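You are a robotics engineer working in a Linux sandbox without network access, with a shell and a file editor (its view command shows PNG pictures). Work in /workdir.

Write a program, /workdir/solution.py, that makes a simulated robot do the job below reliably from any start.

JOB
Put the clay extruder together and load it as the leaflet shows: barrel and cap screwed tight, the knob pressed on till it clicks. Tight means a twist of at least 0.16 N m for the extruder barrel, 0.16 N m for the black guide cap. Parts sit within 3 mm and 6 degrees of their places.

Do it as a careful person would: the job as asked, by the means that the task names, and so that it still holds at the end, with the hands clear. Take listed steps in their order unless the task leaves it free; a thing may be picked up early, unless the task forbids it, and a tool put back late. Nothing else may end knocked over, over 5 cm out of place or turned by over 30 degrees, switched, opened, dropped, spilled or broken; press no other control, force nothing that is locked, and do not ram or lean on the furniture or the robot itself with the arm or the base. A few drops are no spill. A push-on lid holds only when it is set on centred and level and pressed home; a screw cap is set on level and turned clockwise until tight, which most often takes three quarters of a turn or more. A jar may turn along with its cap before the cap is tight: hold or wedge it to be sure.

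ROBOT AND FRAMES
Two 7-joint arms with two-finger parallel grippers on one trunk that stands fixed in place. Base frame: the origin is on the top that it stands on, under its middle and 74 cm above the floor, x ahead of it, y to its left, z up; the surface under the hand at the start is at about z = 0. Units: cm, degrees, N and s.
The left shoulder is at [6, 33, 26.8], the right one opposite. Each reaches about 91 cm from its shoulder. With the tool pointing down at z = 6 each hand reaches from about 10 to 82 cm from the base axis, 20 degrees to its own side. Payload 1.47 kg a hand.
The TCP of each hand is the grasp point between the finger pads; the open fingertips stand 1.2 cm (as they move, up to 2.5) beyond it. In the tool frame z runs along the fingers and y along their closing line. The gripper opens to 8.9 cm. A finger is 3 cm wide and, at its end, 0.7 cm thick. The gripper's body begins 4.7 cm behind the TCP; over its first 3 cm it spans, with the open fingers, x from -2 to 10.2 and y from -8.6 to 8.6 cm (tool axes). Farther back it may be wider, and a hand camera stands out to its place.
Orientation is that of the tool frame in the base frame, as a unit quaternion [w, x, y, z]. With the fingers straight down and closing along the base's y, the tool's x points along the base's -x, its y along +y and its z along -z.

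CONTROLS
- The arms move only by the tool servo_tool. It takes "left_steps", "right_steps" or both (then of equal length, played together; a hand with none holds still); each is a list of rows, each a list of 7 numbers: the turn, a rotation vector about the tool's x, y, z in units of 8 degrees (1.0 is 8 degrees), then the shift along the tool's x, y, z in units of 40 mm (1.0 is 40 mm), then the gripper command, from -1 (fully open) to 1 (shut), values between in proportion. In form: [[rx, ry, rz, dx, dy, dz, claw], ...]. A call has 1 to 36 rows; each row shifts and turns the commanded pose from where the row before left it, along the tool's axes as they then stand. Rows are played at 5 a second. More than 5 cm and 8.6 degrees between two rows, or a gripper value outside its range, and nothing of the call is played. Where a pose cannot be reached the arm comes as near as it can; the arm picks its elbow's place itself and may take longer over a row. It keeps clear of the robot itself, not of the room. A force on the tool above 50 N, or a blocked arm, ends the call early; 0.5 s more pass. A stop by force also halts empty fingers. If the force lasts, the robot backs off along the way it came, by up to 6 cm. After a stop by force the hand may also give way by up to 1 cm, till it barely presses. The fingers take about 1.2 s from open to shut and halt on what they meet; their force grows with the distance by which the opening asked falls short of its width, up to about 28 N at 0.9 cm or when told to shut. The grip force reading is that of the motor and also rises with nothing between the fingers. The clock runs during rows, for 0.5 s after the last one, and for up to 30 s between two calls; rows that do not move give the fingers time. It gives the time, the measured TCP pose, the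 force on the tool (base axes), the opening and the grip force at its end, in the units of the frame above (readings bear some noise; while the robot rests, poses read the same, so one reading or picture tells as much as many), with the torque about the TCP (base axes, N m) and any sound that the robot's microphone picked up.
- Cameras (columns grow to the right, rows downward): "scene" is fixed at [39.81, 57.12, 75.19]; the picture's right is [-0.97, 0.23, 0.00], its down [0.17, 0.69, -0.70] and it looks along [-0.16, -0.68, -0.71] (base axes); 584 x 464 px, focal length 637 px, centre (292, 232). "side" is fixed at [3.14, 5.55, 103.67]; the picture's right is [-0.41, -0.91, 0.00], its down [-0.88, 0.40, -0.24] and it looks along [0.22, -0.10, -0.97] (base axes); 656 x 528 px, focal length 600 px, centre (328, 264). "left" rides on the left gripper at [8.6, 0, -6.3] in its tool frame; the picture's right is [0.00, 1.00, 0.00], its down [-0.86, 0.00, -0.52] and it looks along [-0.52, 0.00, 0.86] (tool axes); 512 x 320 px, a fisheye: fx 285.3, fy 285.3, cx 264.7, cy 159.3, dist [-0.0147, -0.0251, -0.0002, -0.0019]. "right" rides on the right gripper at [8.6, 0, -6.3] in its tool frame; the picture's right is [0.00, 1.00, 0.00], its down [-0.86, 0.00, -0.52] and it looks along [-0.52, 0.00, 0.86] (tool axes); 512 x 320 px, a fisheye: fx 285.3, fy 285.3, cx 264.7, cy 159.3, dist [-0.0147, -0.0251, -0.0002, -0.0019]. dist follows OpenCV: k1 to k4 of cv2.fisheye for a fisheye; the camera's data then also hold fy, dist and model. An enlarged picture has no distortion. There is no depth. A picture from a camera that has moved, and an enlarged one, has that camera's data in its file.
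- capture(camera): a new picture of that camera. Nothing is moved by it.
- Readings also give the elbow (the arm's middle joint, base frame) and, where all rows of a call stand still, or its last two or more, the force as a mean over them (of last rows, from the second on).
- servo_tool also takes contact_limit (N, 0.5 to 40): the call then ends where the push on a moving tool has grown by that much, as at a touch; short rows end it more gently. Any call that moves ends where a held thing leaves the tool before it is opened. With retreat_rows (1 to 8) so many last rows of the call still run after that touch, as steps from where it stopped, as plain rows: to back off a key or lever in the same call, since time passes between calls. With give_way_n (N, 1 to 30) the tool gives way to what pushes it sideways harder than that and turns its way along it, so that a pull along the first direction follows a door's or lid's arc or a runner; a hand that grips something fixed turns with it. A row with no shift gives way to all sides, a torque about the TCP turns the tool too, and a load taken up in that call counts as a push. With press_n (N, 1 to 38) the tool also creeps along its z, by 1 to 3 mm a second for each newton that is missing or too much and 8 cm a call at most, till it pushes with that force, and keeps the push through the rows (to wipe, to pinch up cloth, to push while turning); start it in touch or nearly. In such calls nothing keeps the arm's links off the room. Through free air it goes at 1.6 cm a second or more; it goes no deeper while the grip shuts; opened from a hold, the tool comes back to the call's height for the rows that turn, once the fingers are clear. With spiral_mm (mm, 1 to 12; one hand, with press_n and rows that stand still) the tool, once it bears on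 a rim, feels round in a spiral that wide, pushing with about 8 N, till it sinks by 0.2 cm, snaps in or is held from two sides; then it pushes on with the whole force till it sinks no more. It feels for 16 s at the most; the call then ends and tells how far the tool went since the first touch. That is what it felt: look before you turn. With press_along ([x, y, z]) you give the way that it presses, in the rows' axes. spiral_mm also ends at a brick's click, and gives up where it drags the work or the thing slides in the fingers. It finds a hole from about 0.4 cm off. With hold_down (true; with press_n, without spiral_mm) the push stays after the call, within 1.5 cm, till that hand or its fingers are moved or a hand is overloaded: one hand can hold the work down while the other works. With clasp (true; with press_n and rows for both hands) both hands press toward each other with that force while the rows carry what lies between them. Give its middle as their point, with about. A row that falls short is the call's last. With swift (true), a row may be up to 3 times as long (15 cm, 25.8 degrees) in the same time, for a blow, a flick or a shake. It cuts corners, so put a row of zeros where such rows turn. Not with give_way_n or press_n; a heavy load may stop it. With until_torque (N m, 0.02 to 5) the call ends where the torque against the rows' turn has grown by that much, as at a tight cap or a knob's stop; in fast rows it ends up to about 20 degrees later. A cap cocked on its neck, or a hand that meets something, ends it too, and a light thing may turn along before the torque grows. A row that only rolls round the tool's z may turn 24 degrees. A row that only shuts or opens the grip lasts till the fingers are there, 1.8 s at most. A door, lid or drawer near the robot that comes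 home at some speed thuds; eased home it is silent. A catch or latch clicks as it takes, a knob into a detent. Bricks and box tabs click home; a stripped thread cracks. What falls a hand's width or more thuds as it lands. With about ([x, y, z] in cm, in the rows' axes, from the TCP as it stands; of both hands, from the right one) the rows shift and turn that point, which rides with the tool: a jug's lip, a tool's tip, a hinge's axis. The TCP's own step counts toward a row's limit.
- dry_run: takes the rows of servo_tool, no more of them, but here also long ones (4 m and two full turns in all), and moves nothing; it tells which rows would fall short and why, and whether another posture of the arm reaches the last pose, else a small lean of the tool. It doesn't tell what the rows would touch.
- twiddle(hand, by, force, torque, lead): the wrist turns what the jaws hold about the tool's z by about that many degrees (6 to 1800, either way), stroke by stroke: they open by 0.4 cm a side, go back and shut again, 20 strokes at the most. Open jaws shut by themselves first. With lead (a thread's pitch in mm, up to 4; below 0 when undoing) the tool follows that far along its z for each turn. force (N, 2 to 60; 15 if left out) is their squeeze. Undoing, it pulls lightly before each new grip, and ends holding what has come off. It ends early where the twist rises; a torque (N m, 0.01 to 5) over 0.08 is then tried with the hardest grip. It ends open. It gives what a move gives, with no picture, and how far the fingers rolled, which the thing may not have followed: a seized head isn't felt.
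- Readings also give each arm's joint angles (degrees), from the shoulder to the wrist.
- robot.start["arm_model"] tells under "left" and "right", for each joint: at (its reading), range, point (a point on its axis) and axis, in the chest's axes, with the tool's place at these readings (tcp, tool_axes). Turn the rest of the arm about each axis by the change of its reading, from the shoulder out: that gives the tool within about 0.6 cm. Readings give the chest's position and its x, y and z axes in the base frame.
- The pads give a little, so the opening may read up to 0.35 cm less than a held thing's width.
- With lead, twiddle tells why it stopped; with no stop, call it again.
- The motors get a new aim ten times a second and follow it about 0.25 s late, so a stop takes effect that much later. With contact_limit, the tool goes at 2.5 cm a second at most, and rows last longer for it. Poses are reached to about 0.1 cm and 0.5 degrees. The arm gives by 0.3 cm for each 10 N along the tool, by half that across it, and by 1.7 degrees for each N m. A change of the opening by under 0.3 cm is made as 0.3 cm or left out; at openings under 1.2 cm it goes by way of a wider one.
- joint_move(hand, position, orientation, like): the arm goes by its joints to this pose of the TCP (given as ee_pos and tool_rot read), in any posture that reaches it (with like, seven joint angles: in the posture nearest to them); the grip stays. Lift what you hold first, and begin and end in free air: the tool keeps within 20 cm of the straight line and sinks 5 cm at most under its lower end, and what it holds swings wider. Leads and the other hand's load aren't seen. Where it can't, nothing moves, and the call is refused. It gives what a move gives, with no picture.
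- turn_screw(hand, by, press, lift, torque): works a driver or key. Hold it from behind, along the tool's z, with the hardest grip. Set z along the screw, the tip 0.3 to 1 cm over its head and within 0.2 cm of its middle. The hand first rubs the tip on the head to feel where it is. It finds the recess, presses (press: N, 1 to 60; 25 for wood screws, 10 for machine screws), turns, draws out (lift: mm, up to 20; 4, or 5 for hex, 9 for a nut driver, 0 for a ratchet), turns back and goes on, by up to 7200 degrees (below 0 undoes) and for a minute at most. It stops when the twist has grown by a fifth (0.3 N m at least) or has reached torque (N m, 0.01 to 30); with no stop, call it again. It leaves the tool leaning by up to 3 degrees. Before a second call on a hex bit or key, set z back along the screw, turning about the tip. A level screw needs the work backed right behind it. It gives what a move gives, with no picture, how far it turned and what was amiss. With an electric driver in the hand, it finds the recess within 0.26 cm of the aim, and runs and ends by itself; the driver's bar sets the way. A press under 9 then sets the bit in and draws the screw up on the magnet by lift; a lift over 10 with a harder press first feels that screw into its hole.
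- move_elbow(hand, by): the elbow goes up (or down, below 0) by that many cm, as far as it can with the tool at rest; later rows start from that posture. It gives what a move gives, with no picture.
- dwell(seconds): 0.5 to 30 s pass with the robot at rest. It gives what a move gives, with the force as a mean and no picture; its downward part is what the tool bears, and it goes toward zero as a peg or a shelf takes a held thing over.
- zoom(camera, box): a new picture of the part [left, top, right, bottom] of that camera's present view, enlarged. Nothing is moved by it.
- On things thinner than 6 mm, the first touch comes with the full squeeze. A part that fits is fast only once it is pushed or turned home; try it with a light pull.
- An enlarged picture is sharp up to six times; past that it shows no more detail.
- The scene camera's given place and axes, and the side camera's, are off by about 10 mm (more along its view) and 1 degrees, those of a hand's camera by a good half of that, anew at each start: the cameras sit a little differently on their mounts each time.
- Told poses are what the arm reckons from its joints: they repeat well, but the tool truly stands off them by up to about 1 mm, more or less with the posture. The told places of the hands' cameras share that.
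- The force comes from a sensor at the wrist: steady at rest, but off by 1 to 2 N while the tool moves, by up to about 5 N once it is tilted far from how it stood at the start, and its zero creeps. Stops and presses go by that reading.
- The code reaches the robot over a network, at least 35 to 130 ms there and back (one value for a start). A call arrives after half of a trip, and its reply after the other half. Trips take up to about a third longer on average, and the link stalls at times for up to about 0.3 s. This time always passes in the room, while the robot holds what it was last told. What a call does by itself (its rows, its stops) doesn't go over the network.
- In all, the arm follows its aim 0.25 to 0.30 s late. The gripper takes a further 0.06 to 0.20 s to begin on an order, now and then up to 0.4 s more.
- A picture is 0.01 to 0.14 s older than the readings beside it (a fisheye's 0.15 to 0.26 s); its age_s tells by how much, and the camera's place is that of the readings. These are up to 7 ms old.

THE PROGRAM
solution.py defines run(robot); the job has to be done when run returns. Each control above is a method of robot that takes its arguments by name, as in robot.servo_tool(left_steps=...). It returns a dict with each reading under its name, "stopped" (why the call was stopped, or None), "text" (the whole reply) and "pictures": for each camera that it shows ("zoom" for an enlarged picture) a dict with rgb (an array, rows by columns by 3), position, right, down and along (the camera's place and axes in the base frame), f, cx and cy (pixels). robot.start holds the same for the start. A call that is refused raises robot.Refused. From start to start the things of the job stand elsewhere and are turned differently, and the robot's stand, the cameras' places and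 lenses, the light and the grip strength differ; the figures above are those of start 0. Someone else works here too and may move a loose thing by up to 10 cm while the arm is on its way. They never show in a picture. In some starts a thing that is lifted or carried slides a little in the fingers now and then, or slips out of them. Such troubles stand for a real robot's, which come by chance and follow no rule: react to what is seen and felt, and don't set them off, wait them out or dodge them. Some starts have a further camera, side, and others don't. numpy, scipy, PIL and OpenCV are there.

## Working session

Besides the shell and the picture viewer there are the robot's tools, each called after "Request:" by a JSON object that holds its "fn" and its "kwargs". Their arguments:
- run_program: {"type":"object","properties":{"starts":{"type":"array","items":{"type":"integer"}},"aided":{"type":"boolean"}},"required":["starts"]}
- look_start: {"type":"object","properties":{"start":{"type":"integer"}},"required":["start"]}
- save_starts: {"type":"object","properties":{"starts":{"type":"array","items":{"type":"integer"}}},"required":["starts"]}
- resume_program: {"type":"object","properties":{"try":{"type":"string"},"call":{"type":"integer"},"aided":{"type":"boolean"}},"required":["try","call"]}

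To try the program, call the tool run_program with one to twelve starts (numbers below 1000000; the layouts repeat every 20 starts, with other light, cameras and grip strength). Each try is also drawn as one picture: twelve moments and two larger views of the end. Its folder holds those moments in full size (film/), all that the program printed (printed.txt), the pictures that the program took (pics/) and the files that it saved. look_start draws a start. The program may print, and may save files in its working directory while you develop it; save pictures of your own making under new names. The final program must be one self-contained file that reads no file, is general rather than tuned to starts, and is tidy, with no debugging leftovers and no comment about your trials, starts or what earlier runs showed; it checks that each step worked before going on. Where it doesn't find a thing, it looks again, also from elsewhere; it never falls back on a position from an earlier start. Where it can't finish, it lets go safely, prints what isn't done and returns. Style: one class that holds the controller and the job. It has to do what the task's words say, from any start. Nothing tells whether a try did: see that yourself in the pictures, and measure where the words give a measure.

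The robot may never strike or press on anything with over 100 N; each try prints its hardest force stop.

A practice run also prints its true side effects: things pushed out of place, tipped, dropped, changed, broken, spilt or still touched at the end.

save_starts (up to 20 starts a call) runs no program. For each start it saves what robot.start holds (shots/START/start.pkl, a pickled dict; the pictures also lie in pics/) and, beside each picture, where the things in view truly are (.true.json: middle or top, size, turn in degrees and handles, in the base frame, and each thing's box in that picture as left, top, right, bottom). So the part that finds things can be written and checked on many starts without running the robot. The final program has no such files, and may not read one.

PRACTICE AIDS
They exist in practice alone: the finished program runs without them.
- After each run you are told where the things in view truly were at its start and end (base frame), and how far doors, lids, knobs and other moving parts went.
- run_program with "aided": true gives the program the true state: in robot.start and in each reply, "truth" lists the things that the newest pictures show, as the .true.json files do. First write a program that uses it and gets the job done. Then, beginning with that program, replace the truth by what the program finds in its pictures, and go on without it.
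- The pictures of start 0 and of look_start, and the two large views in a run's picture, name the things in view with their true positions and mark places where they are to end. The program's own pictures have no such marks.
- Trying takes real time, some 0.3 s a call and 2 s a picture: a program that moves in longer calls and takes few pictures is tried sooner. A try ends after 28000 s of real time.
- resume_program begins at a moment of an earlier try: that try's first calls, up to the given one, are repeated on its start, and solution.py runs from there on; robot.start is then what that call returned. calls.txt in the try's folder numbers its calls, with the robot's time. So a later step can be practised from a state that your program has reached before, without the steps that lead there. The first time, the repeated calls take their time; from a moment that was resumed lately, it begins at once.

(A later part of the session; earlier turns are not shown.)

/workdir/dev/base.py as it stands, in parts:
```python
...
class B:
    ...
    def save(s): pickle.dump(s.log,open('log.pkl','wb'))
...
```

View /workdir/tmp/g.png

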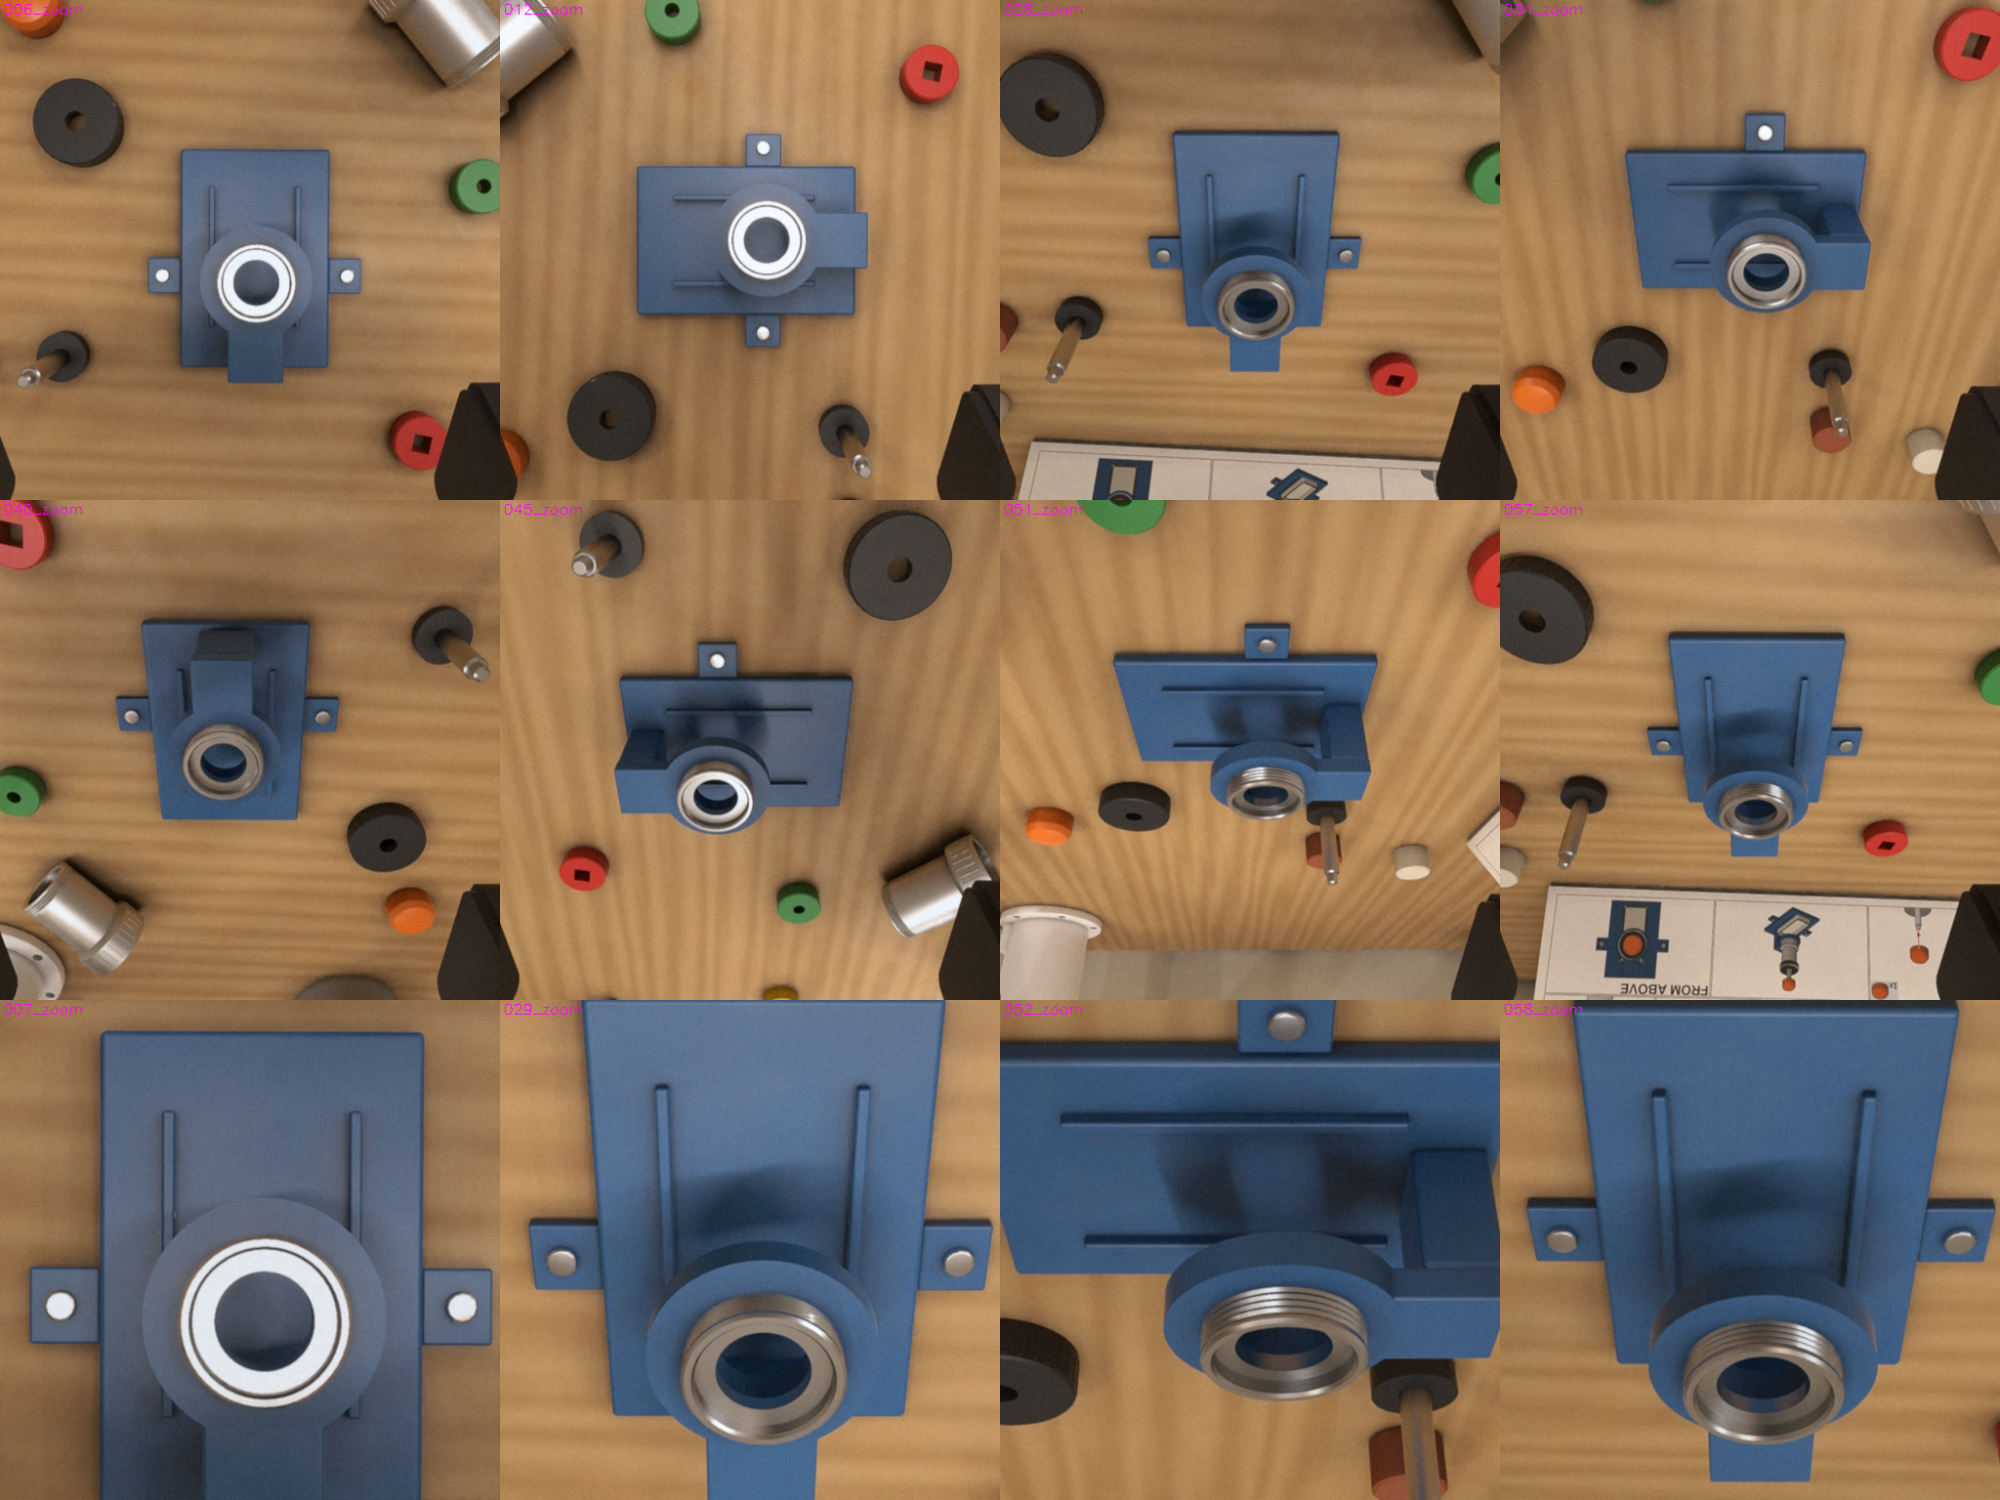

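View /workdir/tmp/g2.png

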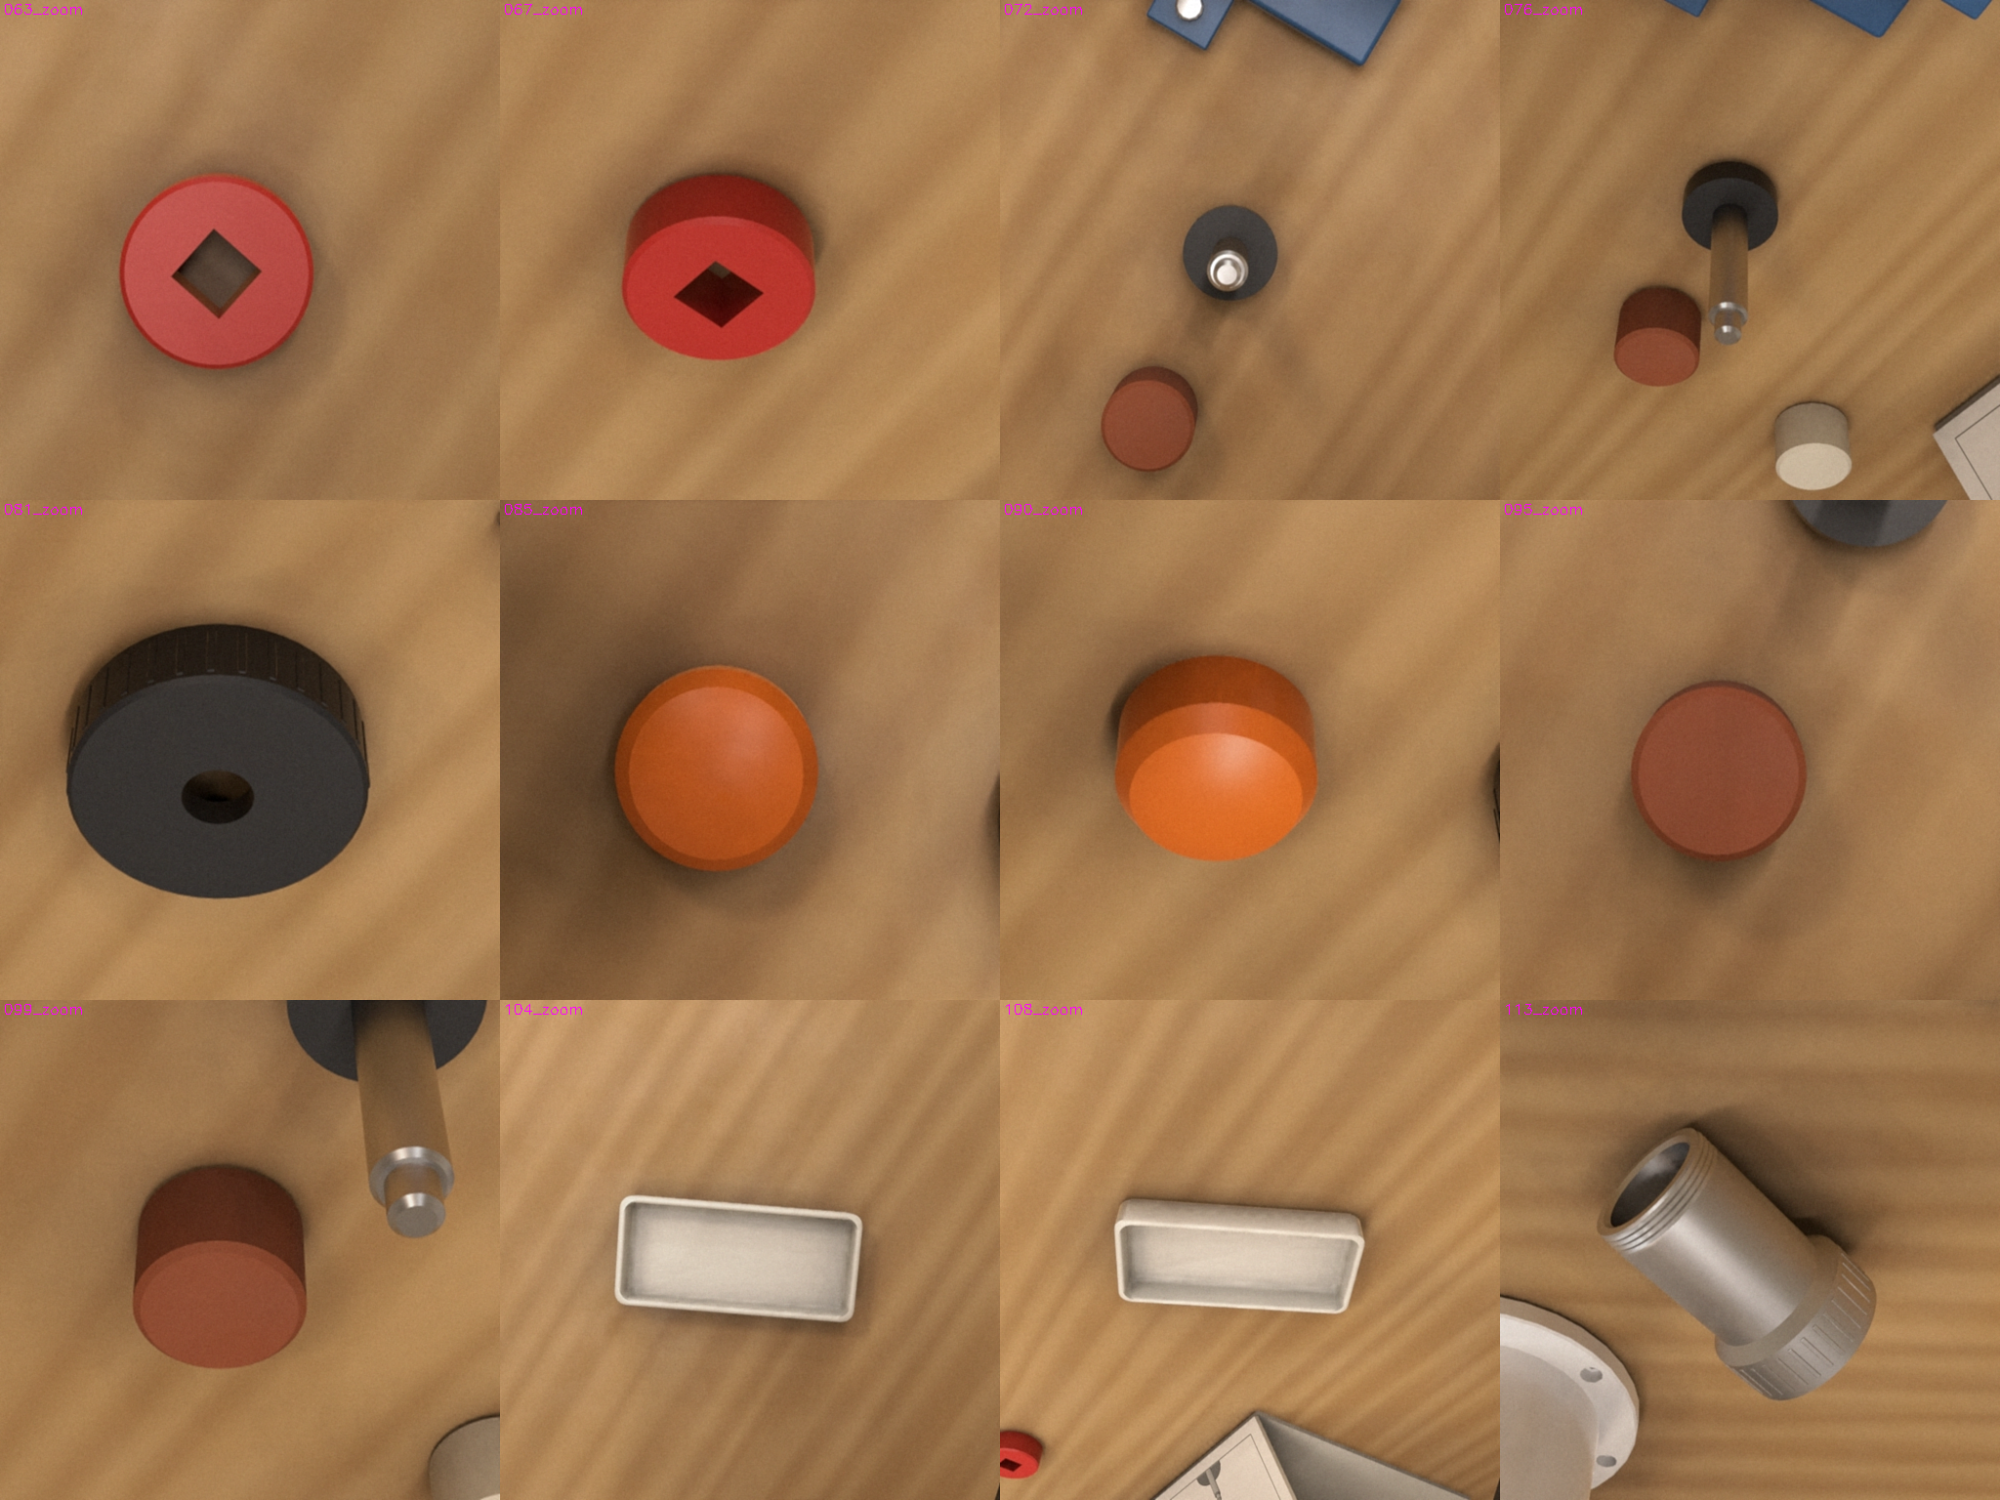

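```bash
cd /workdir; cat > dev/fit.py <<'E'
import numpy as np, cv2, pickle
from scipy.spatial import ConvexHull
from scipy.spatial.transform import Rotation as Rot
from scipy.ndimage import map_coordinates
np.set_printoptions(precision=3,suppress=True,linewidth=200)
def rv(v): return Rot.from_rotvec(np.radians(v)).as_matrix()
def lathe(prof,n=72,c=(0,0)):
    a=np.arange(n)*2*np.pi/n
    return np.vstack([np.c_[c[0]+r*np.cos(a),c[1]+r*np.sin(a),np.full(n,z)] for r,z in prof])
def box(x,y,z,bev=0.):
    o=[]
    for sx in (0,1):
        for sy in (0,1):
            for sz in (0,1):
                p=np.array([x[sx],y[sy],z[sz]],float); s=np.array([1-2*sx,1-2*sy,1-2*sz])
                for d in ([1,1,0],[1,0,1],[0,1,1]): o.append(p+s*bev*np.array(d))
    return np.array(o)
class View:
    def __init__(s,pic):
        s.pic=pic; s.rgb=pic['rgb']; s.p=np.array(pic['position'],float); s.R=Rot.from_matrix(np.array([pic['right'],pic['down'],pic['along']]).T).as_matrix()
        s.img=cv2.GaussianBlur(s.rgb.astype(np.float32),(0,0),0.8)
    def cam(s,m): return s.p+s.R@m[:3], s.R@rv(m[3:])
    def proj(s,P,m):
        p,R=s.cam(m); c=(P-p)@R; pic=s.pic
        if pic.get('model')=='fisheye':
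            r=np.hypot(c[...,0],c[...,1]); th=np.arctan2(r,c[...,2]); k=pic['dist']
            td=th*(1+k[0]*th**2+k[1]*th**4+k[2]*th**6+k[3]*th**8); xy=c[...,:2]*(td/np.maximum(r,1e-9))[...,None]
        else: xy=c[...,:2]/c[...,2:]
        return xy*[pic['f'],pic.get('fy',pic['f'])]+[pic['cx']-OFF,pic['cy']-OFF]
OFF=0.5
def hidden(P,eye,eq):
    a=P@eq[:,:3].T+eq[:,3]+0.02; b=(eye-P)@eq[:,:3].T
    with np.errstate(divide='ignore',invalid='ignore'): t=-a/b
    lo=np.where(b<0,t,0).max(1); hi=np.where(b>0,t,1).min(1)
    return np.maximum(lo,0)<np.minimum(hi,1)
def samples(v,m,pieces,step=5,solid=None):
    eye,_=v.cam(m); out=[]; off=0; H,W=v.rgb.shape[:2]
    eqs=[ConvexHull(V).equations if np.ptp(V[:,2])>1e-6 and np.linalg.svd(V-V.mean(0))[1][2]>1e-4 else None for V in pieces]
    for k,V in enumerate(pieces):
        u=v.proj(V,m); h=ConvexHull(u).vertices; i,j=h,np.roll(h,-1); L=np.linalg.norm(u[j]-u[i],axis=1); c=np.r_[0,np.cumsum(L)]
        t=np.arange(step/2,c[-1],step); e=np.searchsorted(c,t)-1; lam=(t-c[e])/L[e]; i,j=i[e],j[e]
        P=V[i]+lam[:,None]*(V[j]-V[i]); d=(u[j]-u[i])/L[e,None]; n=np.c_[d[:,1],-d[:,0]]; q=v.proj(P,m)
        ok=(q[:,0]>4)&(q[:,1]>4)&(q[:,0]<W-5)&(q[:,1]<H-5)
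        for kk,eq in enumerate(eqs):
            if kk!=k and eq is not None: ok&=~hidden(P,eye,eq)
        out.append(np.c_[i+off,j+off,lam,n,q,np.full(len(i),k)][ok]); off+=len(V)
    return np.vstack(out)
def search(v,S,L):
    t=np.arange(-L-1,L+1.01,0.5); xy=S[:,None,5:7]+t[None,:,None]*S[:,None,3:5]; tan=np.c_[-S[:,4],S[:,3]]
    pr=sum(cv2.remap(v.img,(xy[...,0]+k*tan[:,:1]).astype(np.float32),(xy[...,1]+k*tan[:,1:]).astype(np.float32),cv2.INTER_LINEAR,borderMode=cv2.BORDER_REPLICATE) for k in(-1.5,0,1.5))/3
    g=np.linalg.norm(pr[:,2:]-pr[:,:-2],axis=2); t=t[1:-1]
    sc=g*np.exp(-0.5*(t/L)**2); k=sc[:,1:-1].argmax(1)+1; r=np.arange(len(S))
    a,b,c=g[r,k-1],g[r,k],g[r,k+1]; pk=(b>=a)&(b>=c); d=t[k]+0.25*(a-c)/np.minimum(a-2*b+c,-1e-6)*pk
    return d,np.minimum(b/8,1)*pk*(b>2.5)
def fit(model,x,views,sig,Ls,mount=None,x0=None):
    x=np.array(x,float); x0=x.copy() if x0 is None else x0; sig=np.array(sig,float); free=np.where(sig>0)[0]
    for L in Ls:
        obs=[]
        for vi,v in enumerate(views):
            pieces,m=model(x,vi); S=samples(v,m,pieces); d,w=search(v,S,L); obs.append((S,S[:,5:7]+d[:,None]*S[:,3:5],w))
        def res(x):
            o=[]
            for vi,(v,(S,q,w)) in enumerate(zip(views,obs)):
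                pieces,m=model(x,vi); V=np.vstack(pieces); i,j=S[:,0].astype(int),S[:,1].astype(int)
                o.append(((v.proj(V[i]+S[:,2:3]*(V[j]-V[i]),m)-q)*S[:,3:5]).sum(1))
            return np.concatenate(o)
        w0=np.concatenate([o[2] for o in obs]); r=res(x); J=np.array([(res(x+np.eye(len(x))[k]*1e-3)-r)/1e-3 for k in free]).T
        dx=np.zeros(len(free))
        for it in range(8):
            e=r+J@dx; w=w0/(1+(e/max(0.7,L/4))**2)**2*0.1
            dx=-np.linalg.solve(J.T@(J*w[:,None])+np.diag(1/sig[free]**2),J.T@(w*r)+(x-x0)[free]/sig[free]**2)
        x[free]+=dx; e=r+J@dx
    return x,dict(e=e,w=w0,obs=obs,cov=np.linalg.inv(J.T@(J*w[:,None])+np.diag(1/sig[free]**2)))
def draw(v,S,q,w,sc=2):
    im=cv2.resize(v.rgb[...,::-1],None,fx=sc,fy=sc,interpolation=cv2.INTER_CUBIC)
    for s,qq,ww in zip(S,q,w):
        e=np.linalg.norm(qq-s[5:7])
        cv2.circle(im,tuple(int(c) for c in ((s[5:7]+0.5)*sc-0.5)*16),16,(0,255,0) if e<1 and ww>0 else (0,0,255),-1,cv2.LINE_AA,4)
    return im
E
cat > tmp/stand.py <<'E'
import sys; sys.path.insert(0,'dev')
from fit import *
log=pickle.load(open('runs/005_start15/log.pkl','rb'))
Z=[View(l['pic']) for l in log if l['tag']=='stand' and 'model' not in l['pic']]
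print([round(v.pic['f']) for v in Z], Z[0].pic['cx'])
import collections
par=collections.OrderedDict(x=(31,3),y=(10,3),z=(0,0),yaw=(0,3),x0=(-9,1),x1=(5.8,1),w=(5,1),h=(0.6,.3),tw=(7.2,1),tx=(1.2,.5),th=(0.5,.3),by=(6.15,.5),br=(.45,.3),bh=(.7,.3),
 px0=(3.4,1),px1=(5.8,1),pw=(1.6,.5),R=(3.2,.5),rz0=(4.4,1),rz1=(5.4,1),cr=(2.15,.5),cz=(6.4,1),hr=(1.3,.4),hz=(5.8,1),ry=(2.85,.5),rx0=(-6.4,1),rx1=(3,1),rh=(0.9,.3),rw=(.15,.1))
names=list(par)
def model(x,vi):
    p=dict(zip(names,x[6:])); g=type('o',(),p)
    P=[box((g.x0,g.x1),(-g.w,g.w),(0,g.h),.06),box((-g.tx,g.tx),(-g.tw,g.tw),(0,g.th),.04),
       lathe([(g.br,g.th),(g.br,g.bh)],36,(0,g.by)),lathe([(g.br,g.th),(g.br,g.bh)],36,(0,-g.by)),
       box((g.px0,g.px1),(-g.pw,g.pw),(g.h,g.rz1)),box((2.5,g.px1),(-g.pw,g.pw),(g.rz0,g.rz1)),lathe([(g.R,g.rz0),(g.R,g.rz1)]),lathe([(g.cr,g.rz1),(g.cr,g.cz-.05),(g.cr-.05,g.cz)]),
       box((g.rx0,g.rx1),(g.ry-g.rw,g.ry+g.rw),(g.h,g.rh)),box((g.rx0,g.rx1),(-g.ry-g.rw,-g.ry+g.rw),(g.h,g.rh))]
    R=rv([0,0,g.yaw]); return [V@R.T+[g.x,g.y,g.z] for V in P],x[:6]
x=np.r_[np.zeros(6),[v[0] for v in par.values()]]; sig=np.r_[[.5]*3,[.6]*3,[v[1] for v in par.values()]]
if __name__=='__main__':
    s1=sig.copy(); s1[10:]=0
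    x,i=fit(model,x,Z[::2],s1,[25,20,15,10])
    x,i=fit(model,x,Z[::2],sig,[12,10,8,6,5,4,3])
    x,i=fit(model,x,Z,sig,[6,4,3,3,2,2])
    print(x[:6],dict(zip(names,np.round(x[6:],3).tolist()))); print(np.median(np.abs(i['e'])))
    ims=[draw(Z[k],*i['obs'][k],sc=1) for k in (0,1,8,9,12,13,16,17,14,15,18,19)]
    cv2.imwrite('tmp/g.png',np.vstack([np.hstack(ims[r:r+4]) for r in (0,4,8)])); np.save('tmp/x15.npy',x)
E
time python3 tmp/stand.py
```

```text
[511, 1111, 512, 1113, 512, 1111, 512, 1112, 512, 1113, 510, 1108, 512, 1111, 511, 1112, 550, 1183, 511, 1111] 252.9
[-0.234  0.08   0.56  -1.102 -0.448  0.322] {'x': 31.442, 'y': 9.92, 'z': 0.0, 'yaw': -0.189, 'x0': -8.43, 'x1': 6.054, 'w': 4.873, 'h': 1.429, 'tw': 7.147, 'tx': 1.184, 'th': 0.683, 'by': 6.163, 'br': 0.417, 'bh': 0.697, 'px0': 3.649, 'px1': 5.876, 'pw': 1.534, 'R': 3.239, 'rz0': 5.355, 'rz1': 6.186, 'cr': 2.005, 'cz': 7.384, 'hr': 1.3, 'hz': 5.8, 'ry': 2.764, 'rx0': -6.4, 'rx1': 3.0, 'rh': 1.433, 'rw': 0.0}
0.6760826883444526
real	0m13.693s
user	0m18.666s
sys	0m0.387s
```

View /workdir/tmp/g.png

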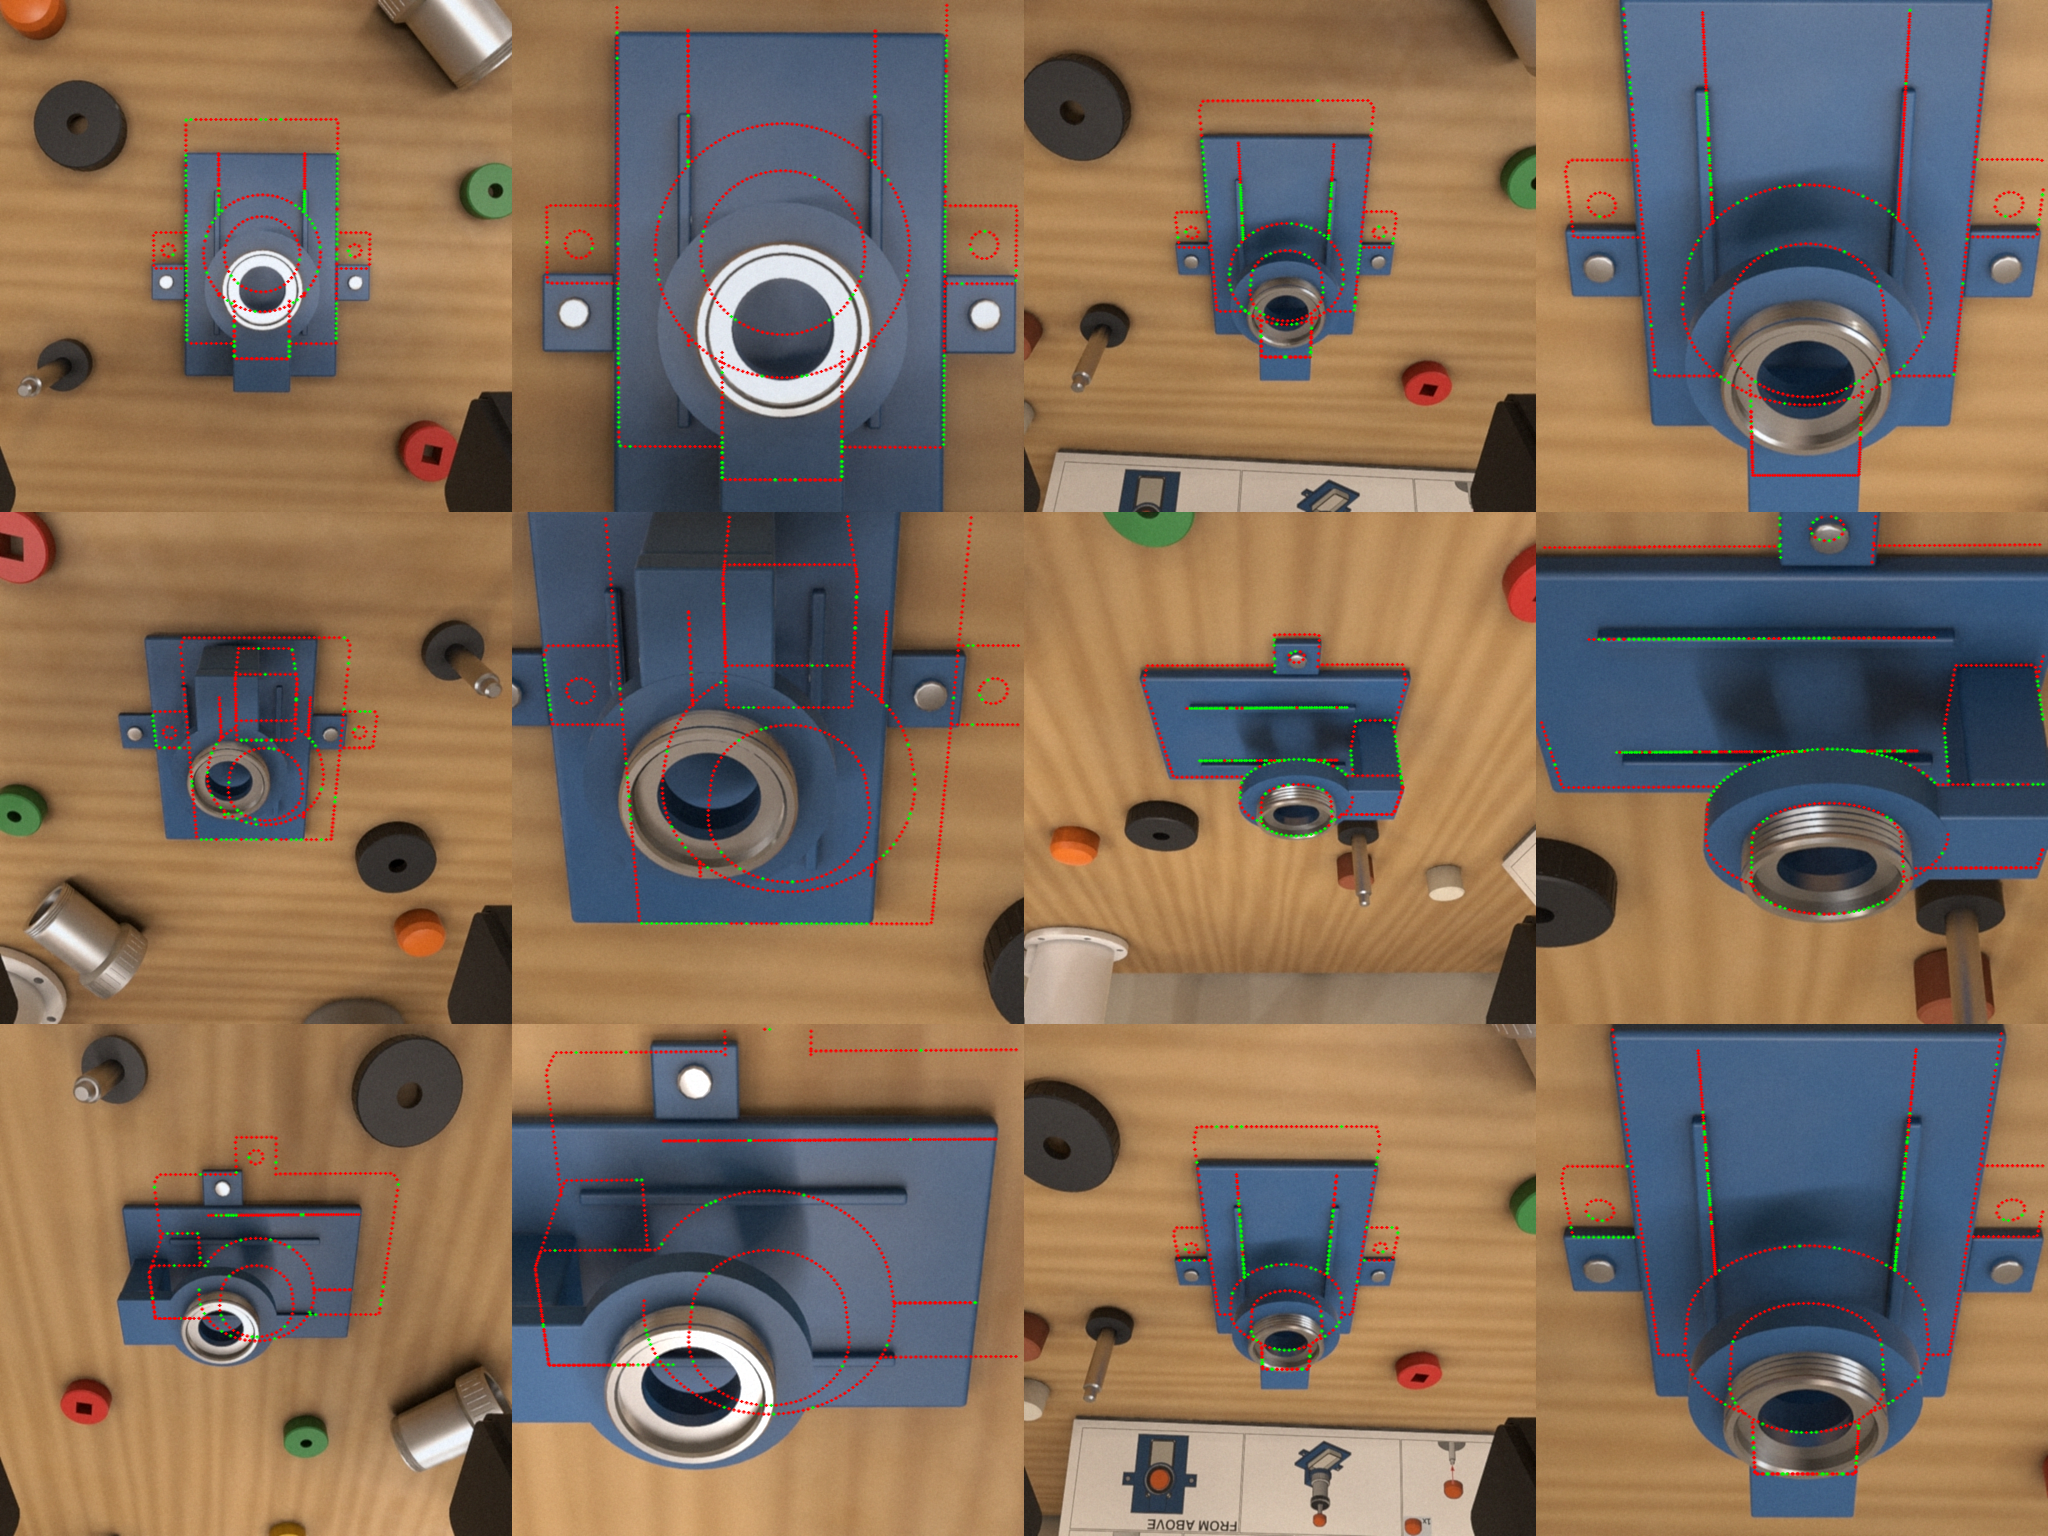

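```bash
cd /workdir; sed -i 's/x=(31,3),y=(10,3)/x=(32.6,3),y=(10,3)/; s/x0=(-9,1),x1=(5.8,1),w=(5,1),h=(0.6,.3)/x0=(-8.4,1),x1=(6,1),w=(5,1),h=(0.8,.3)/; s/rx0=(-6.4,1),rx1=(3,1),rh=(0.9,.3)/rx0=(-5.9,1),rx1=(3.3,1),rh=(1.1,.3)/; s/rz0=(4.4,1),rz1=(5.4,1)/rz0=(4.6,1),rz1=(5.6,1)/' tmp/stand.py; python3 tmp/stand.py
```

```text
[511, 1111, 512, 1113, 512, 1111, 512, 1112, 512, 1113, 510, 1108, 512, 1111, 511, 1112, 550, 1183, 511, 1111] 252.9
[ 0.412 -0.175  0.809  0.269  0.24  -0.079] {'x': 32.465, 'y': 10.918, 'z': 0.0, 'yaw': 0.031, 'x0': -8.479, 'x1': 6.169, 'w': 4.98, 'h': 0.791, 'tw': 7.186, 'tx': 1.119, 'th': 0.608, 'by': 6.2, 'br': 0.394, 'bh': 0.885, 'px0': 3.64, 'px1': 5.763, 'pw': 1.526, 'R': 3.205, 'rz0': 4.85, 'rz1': 5.817, 'cr': 2.151, 'cz': 6.598, 'hr': 1.3, 'hz': 5.8, 'ry': 2.74, 'rx0': -6.004, 'rx1': 3.372, 'rh': 0.972, 'rw': 0.005}
0.3949295413120282
```

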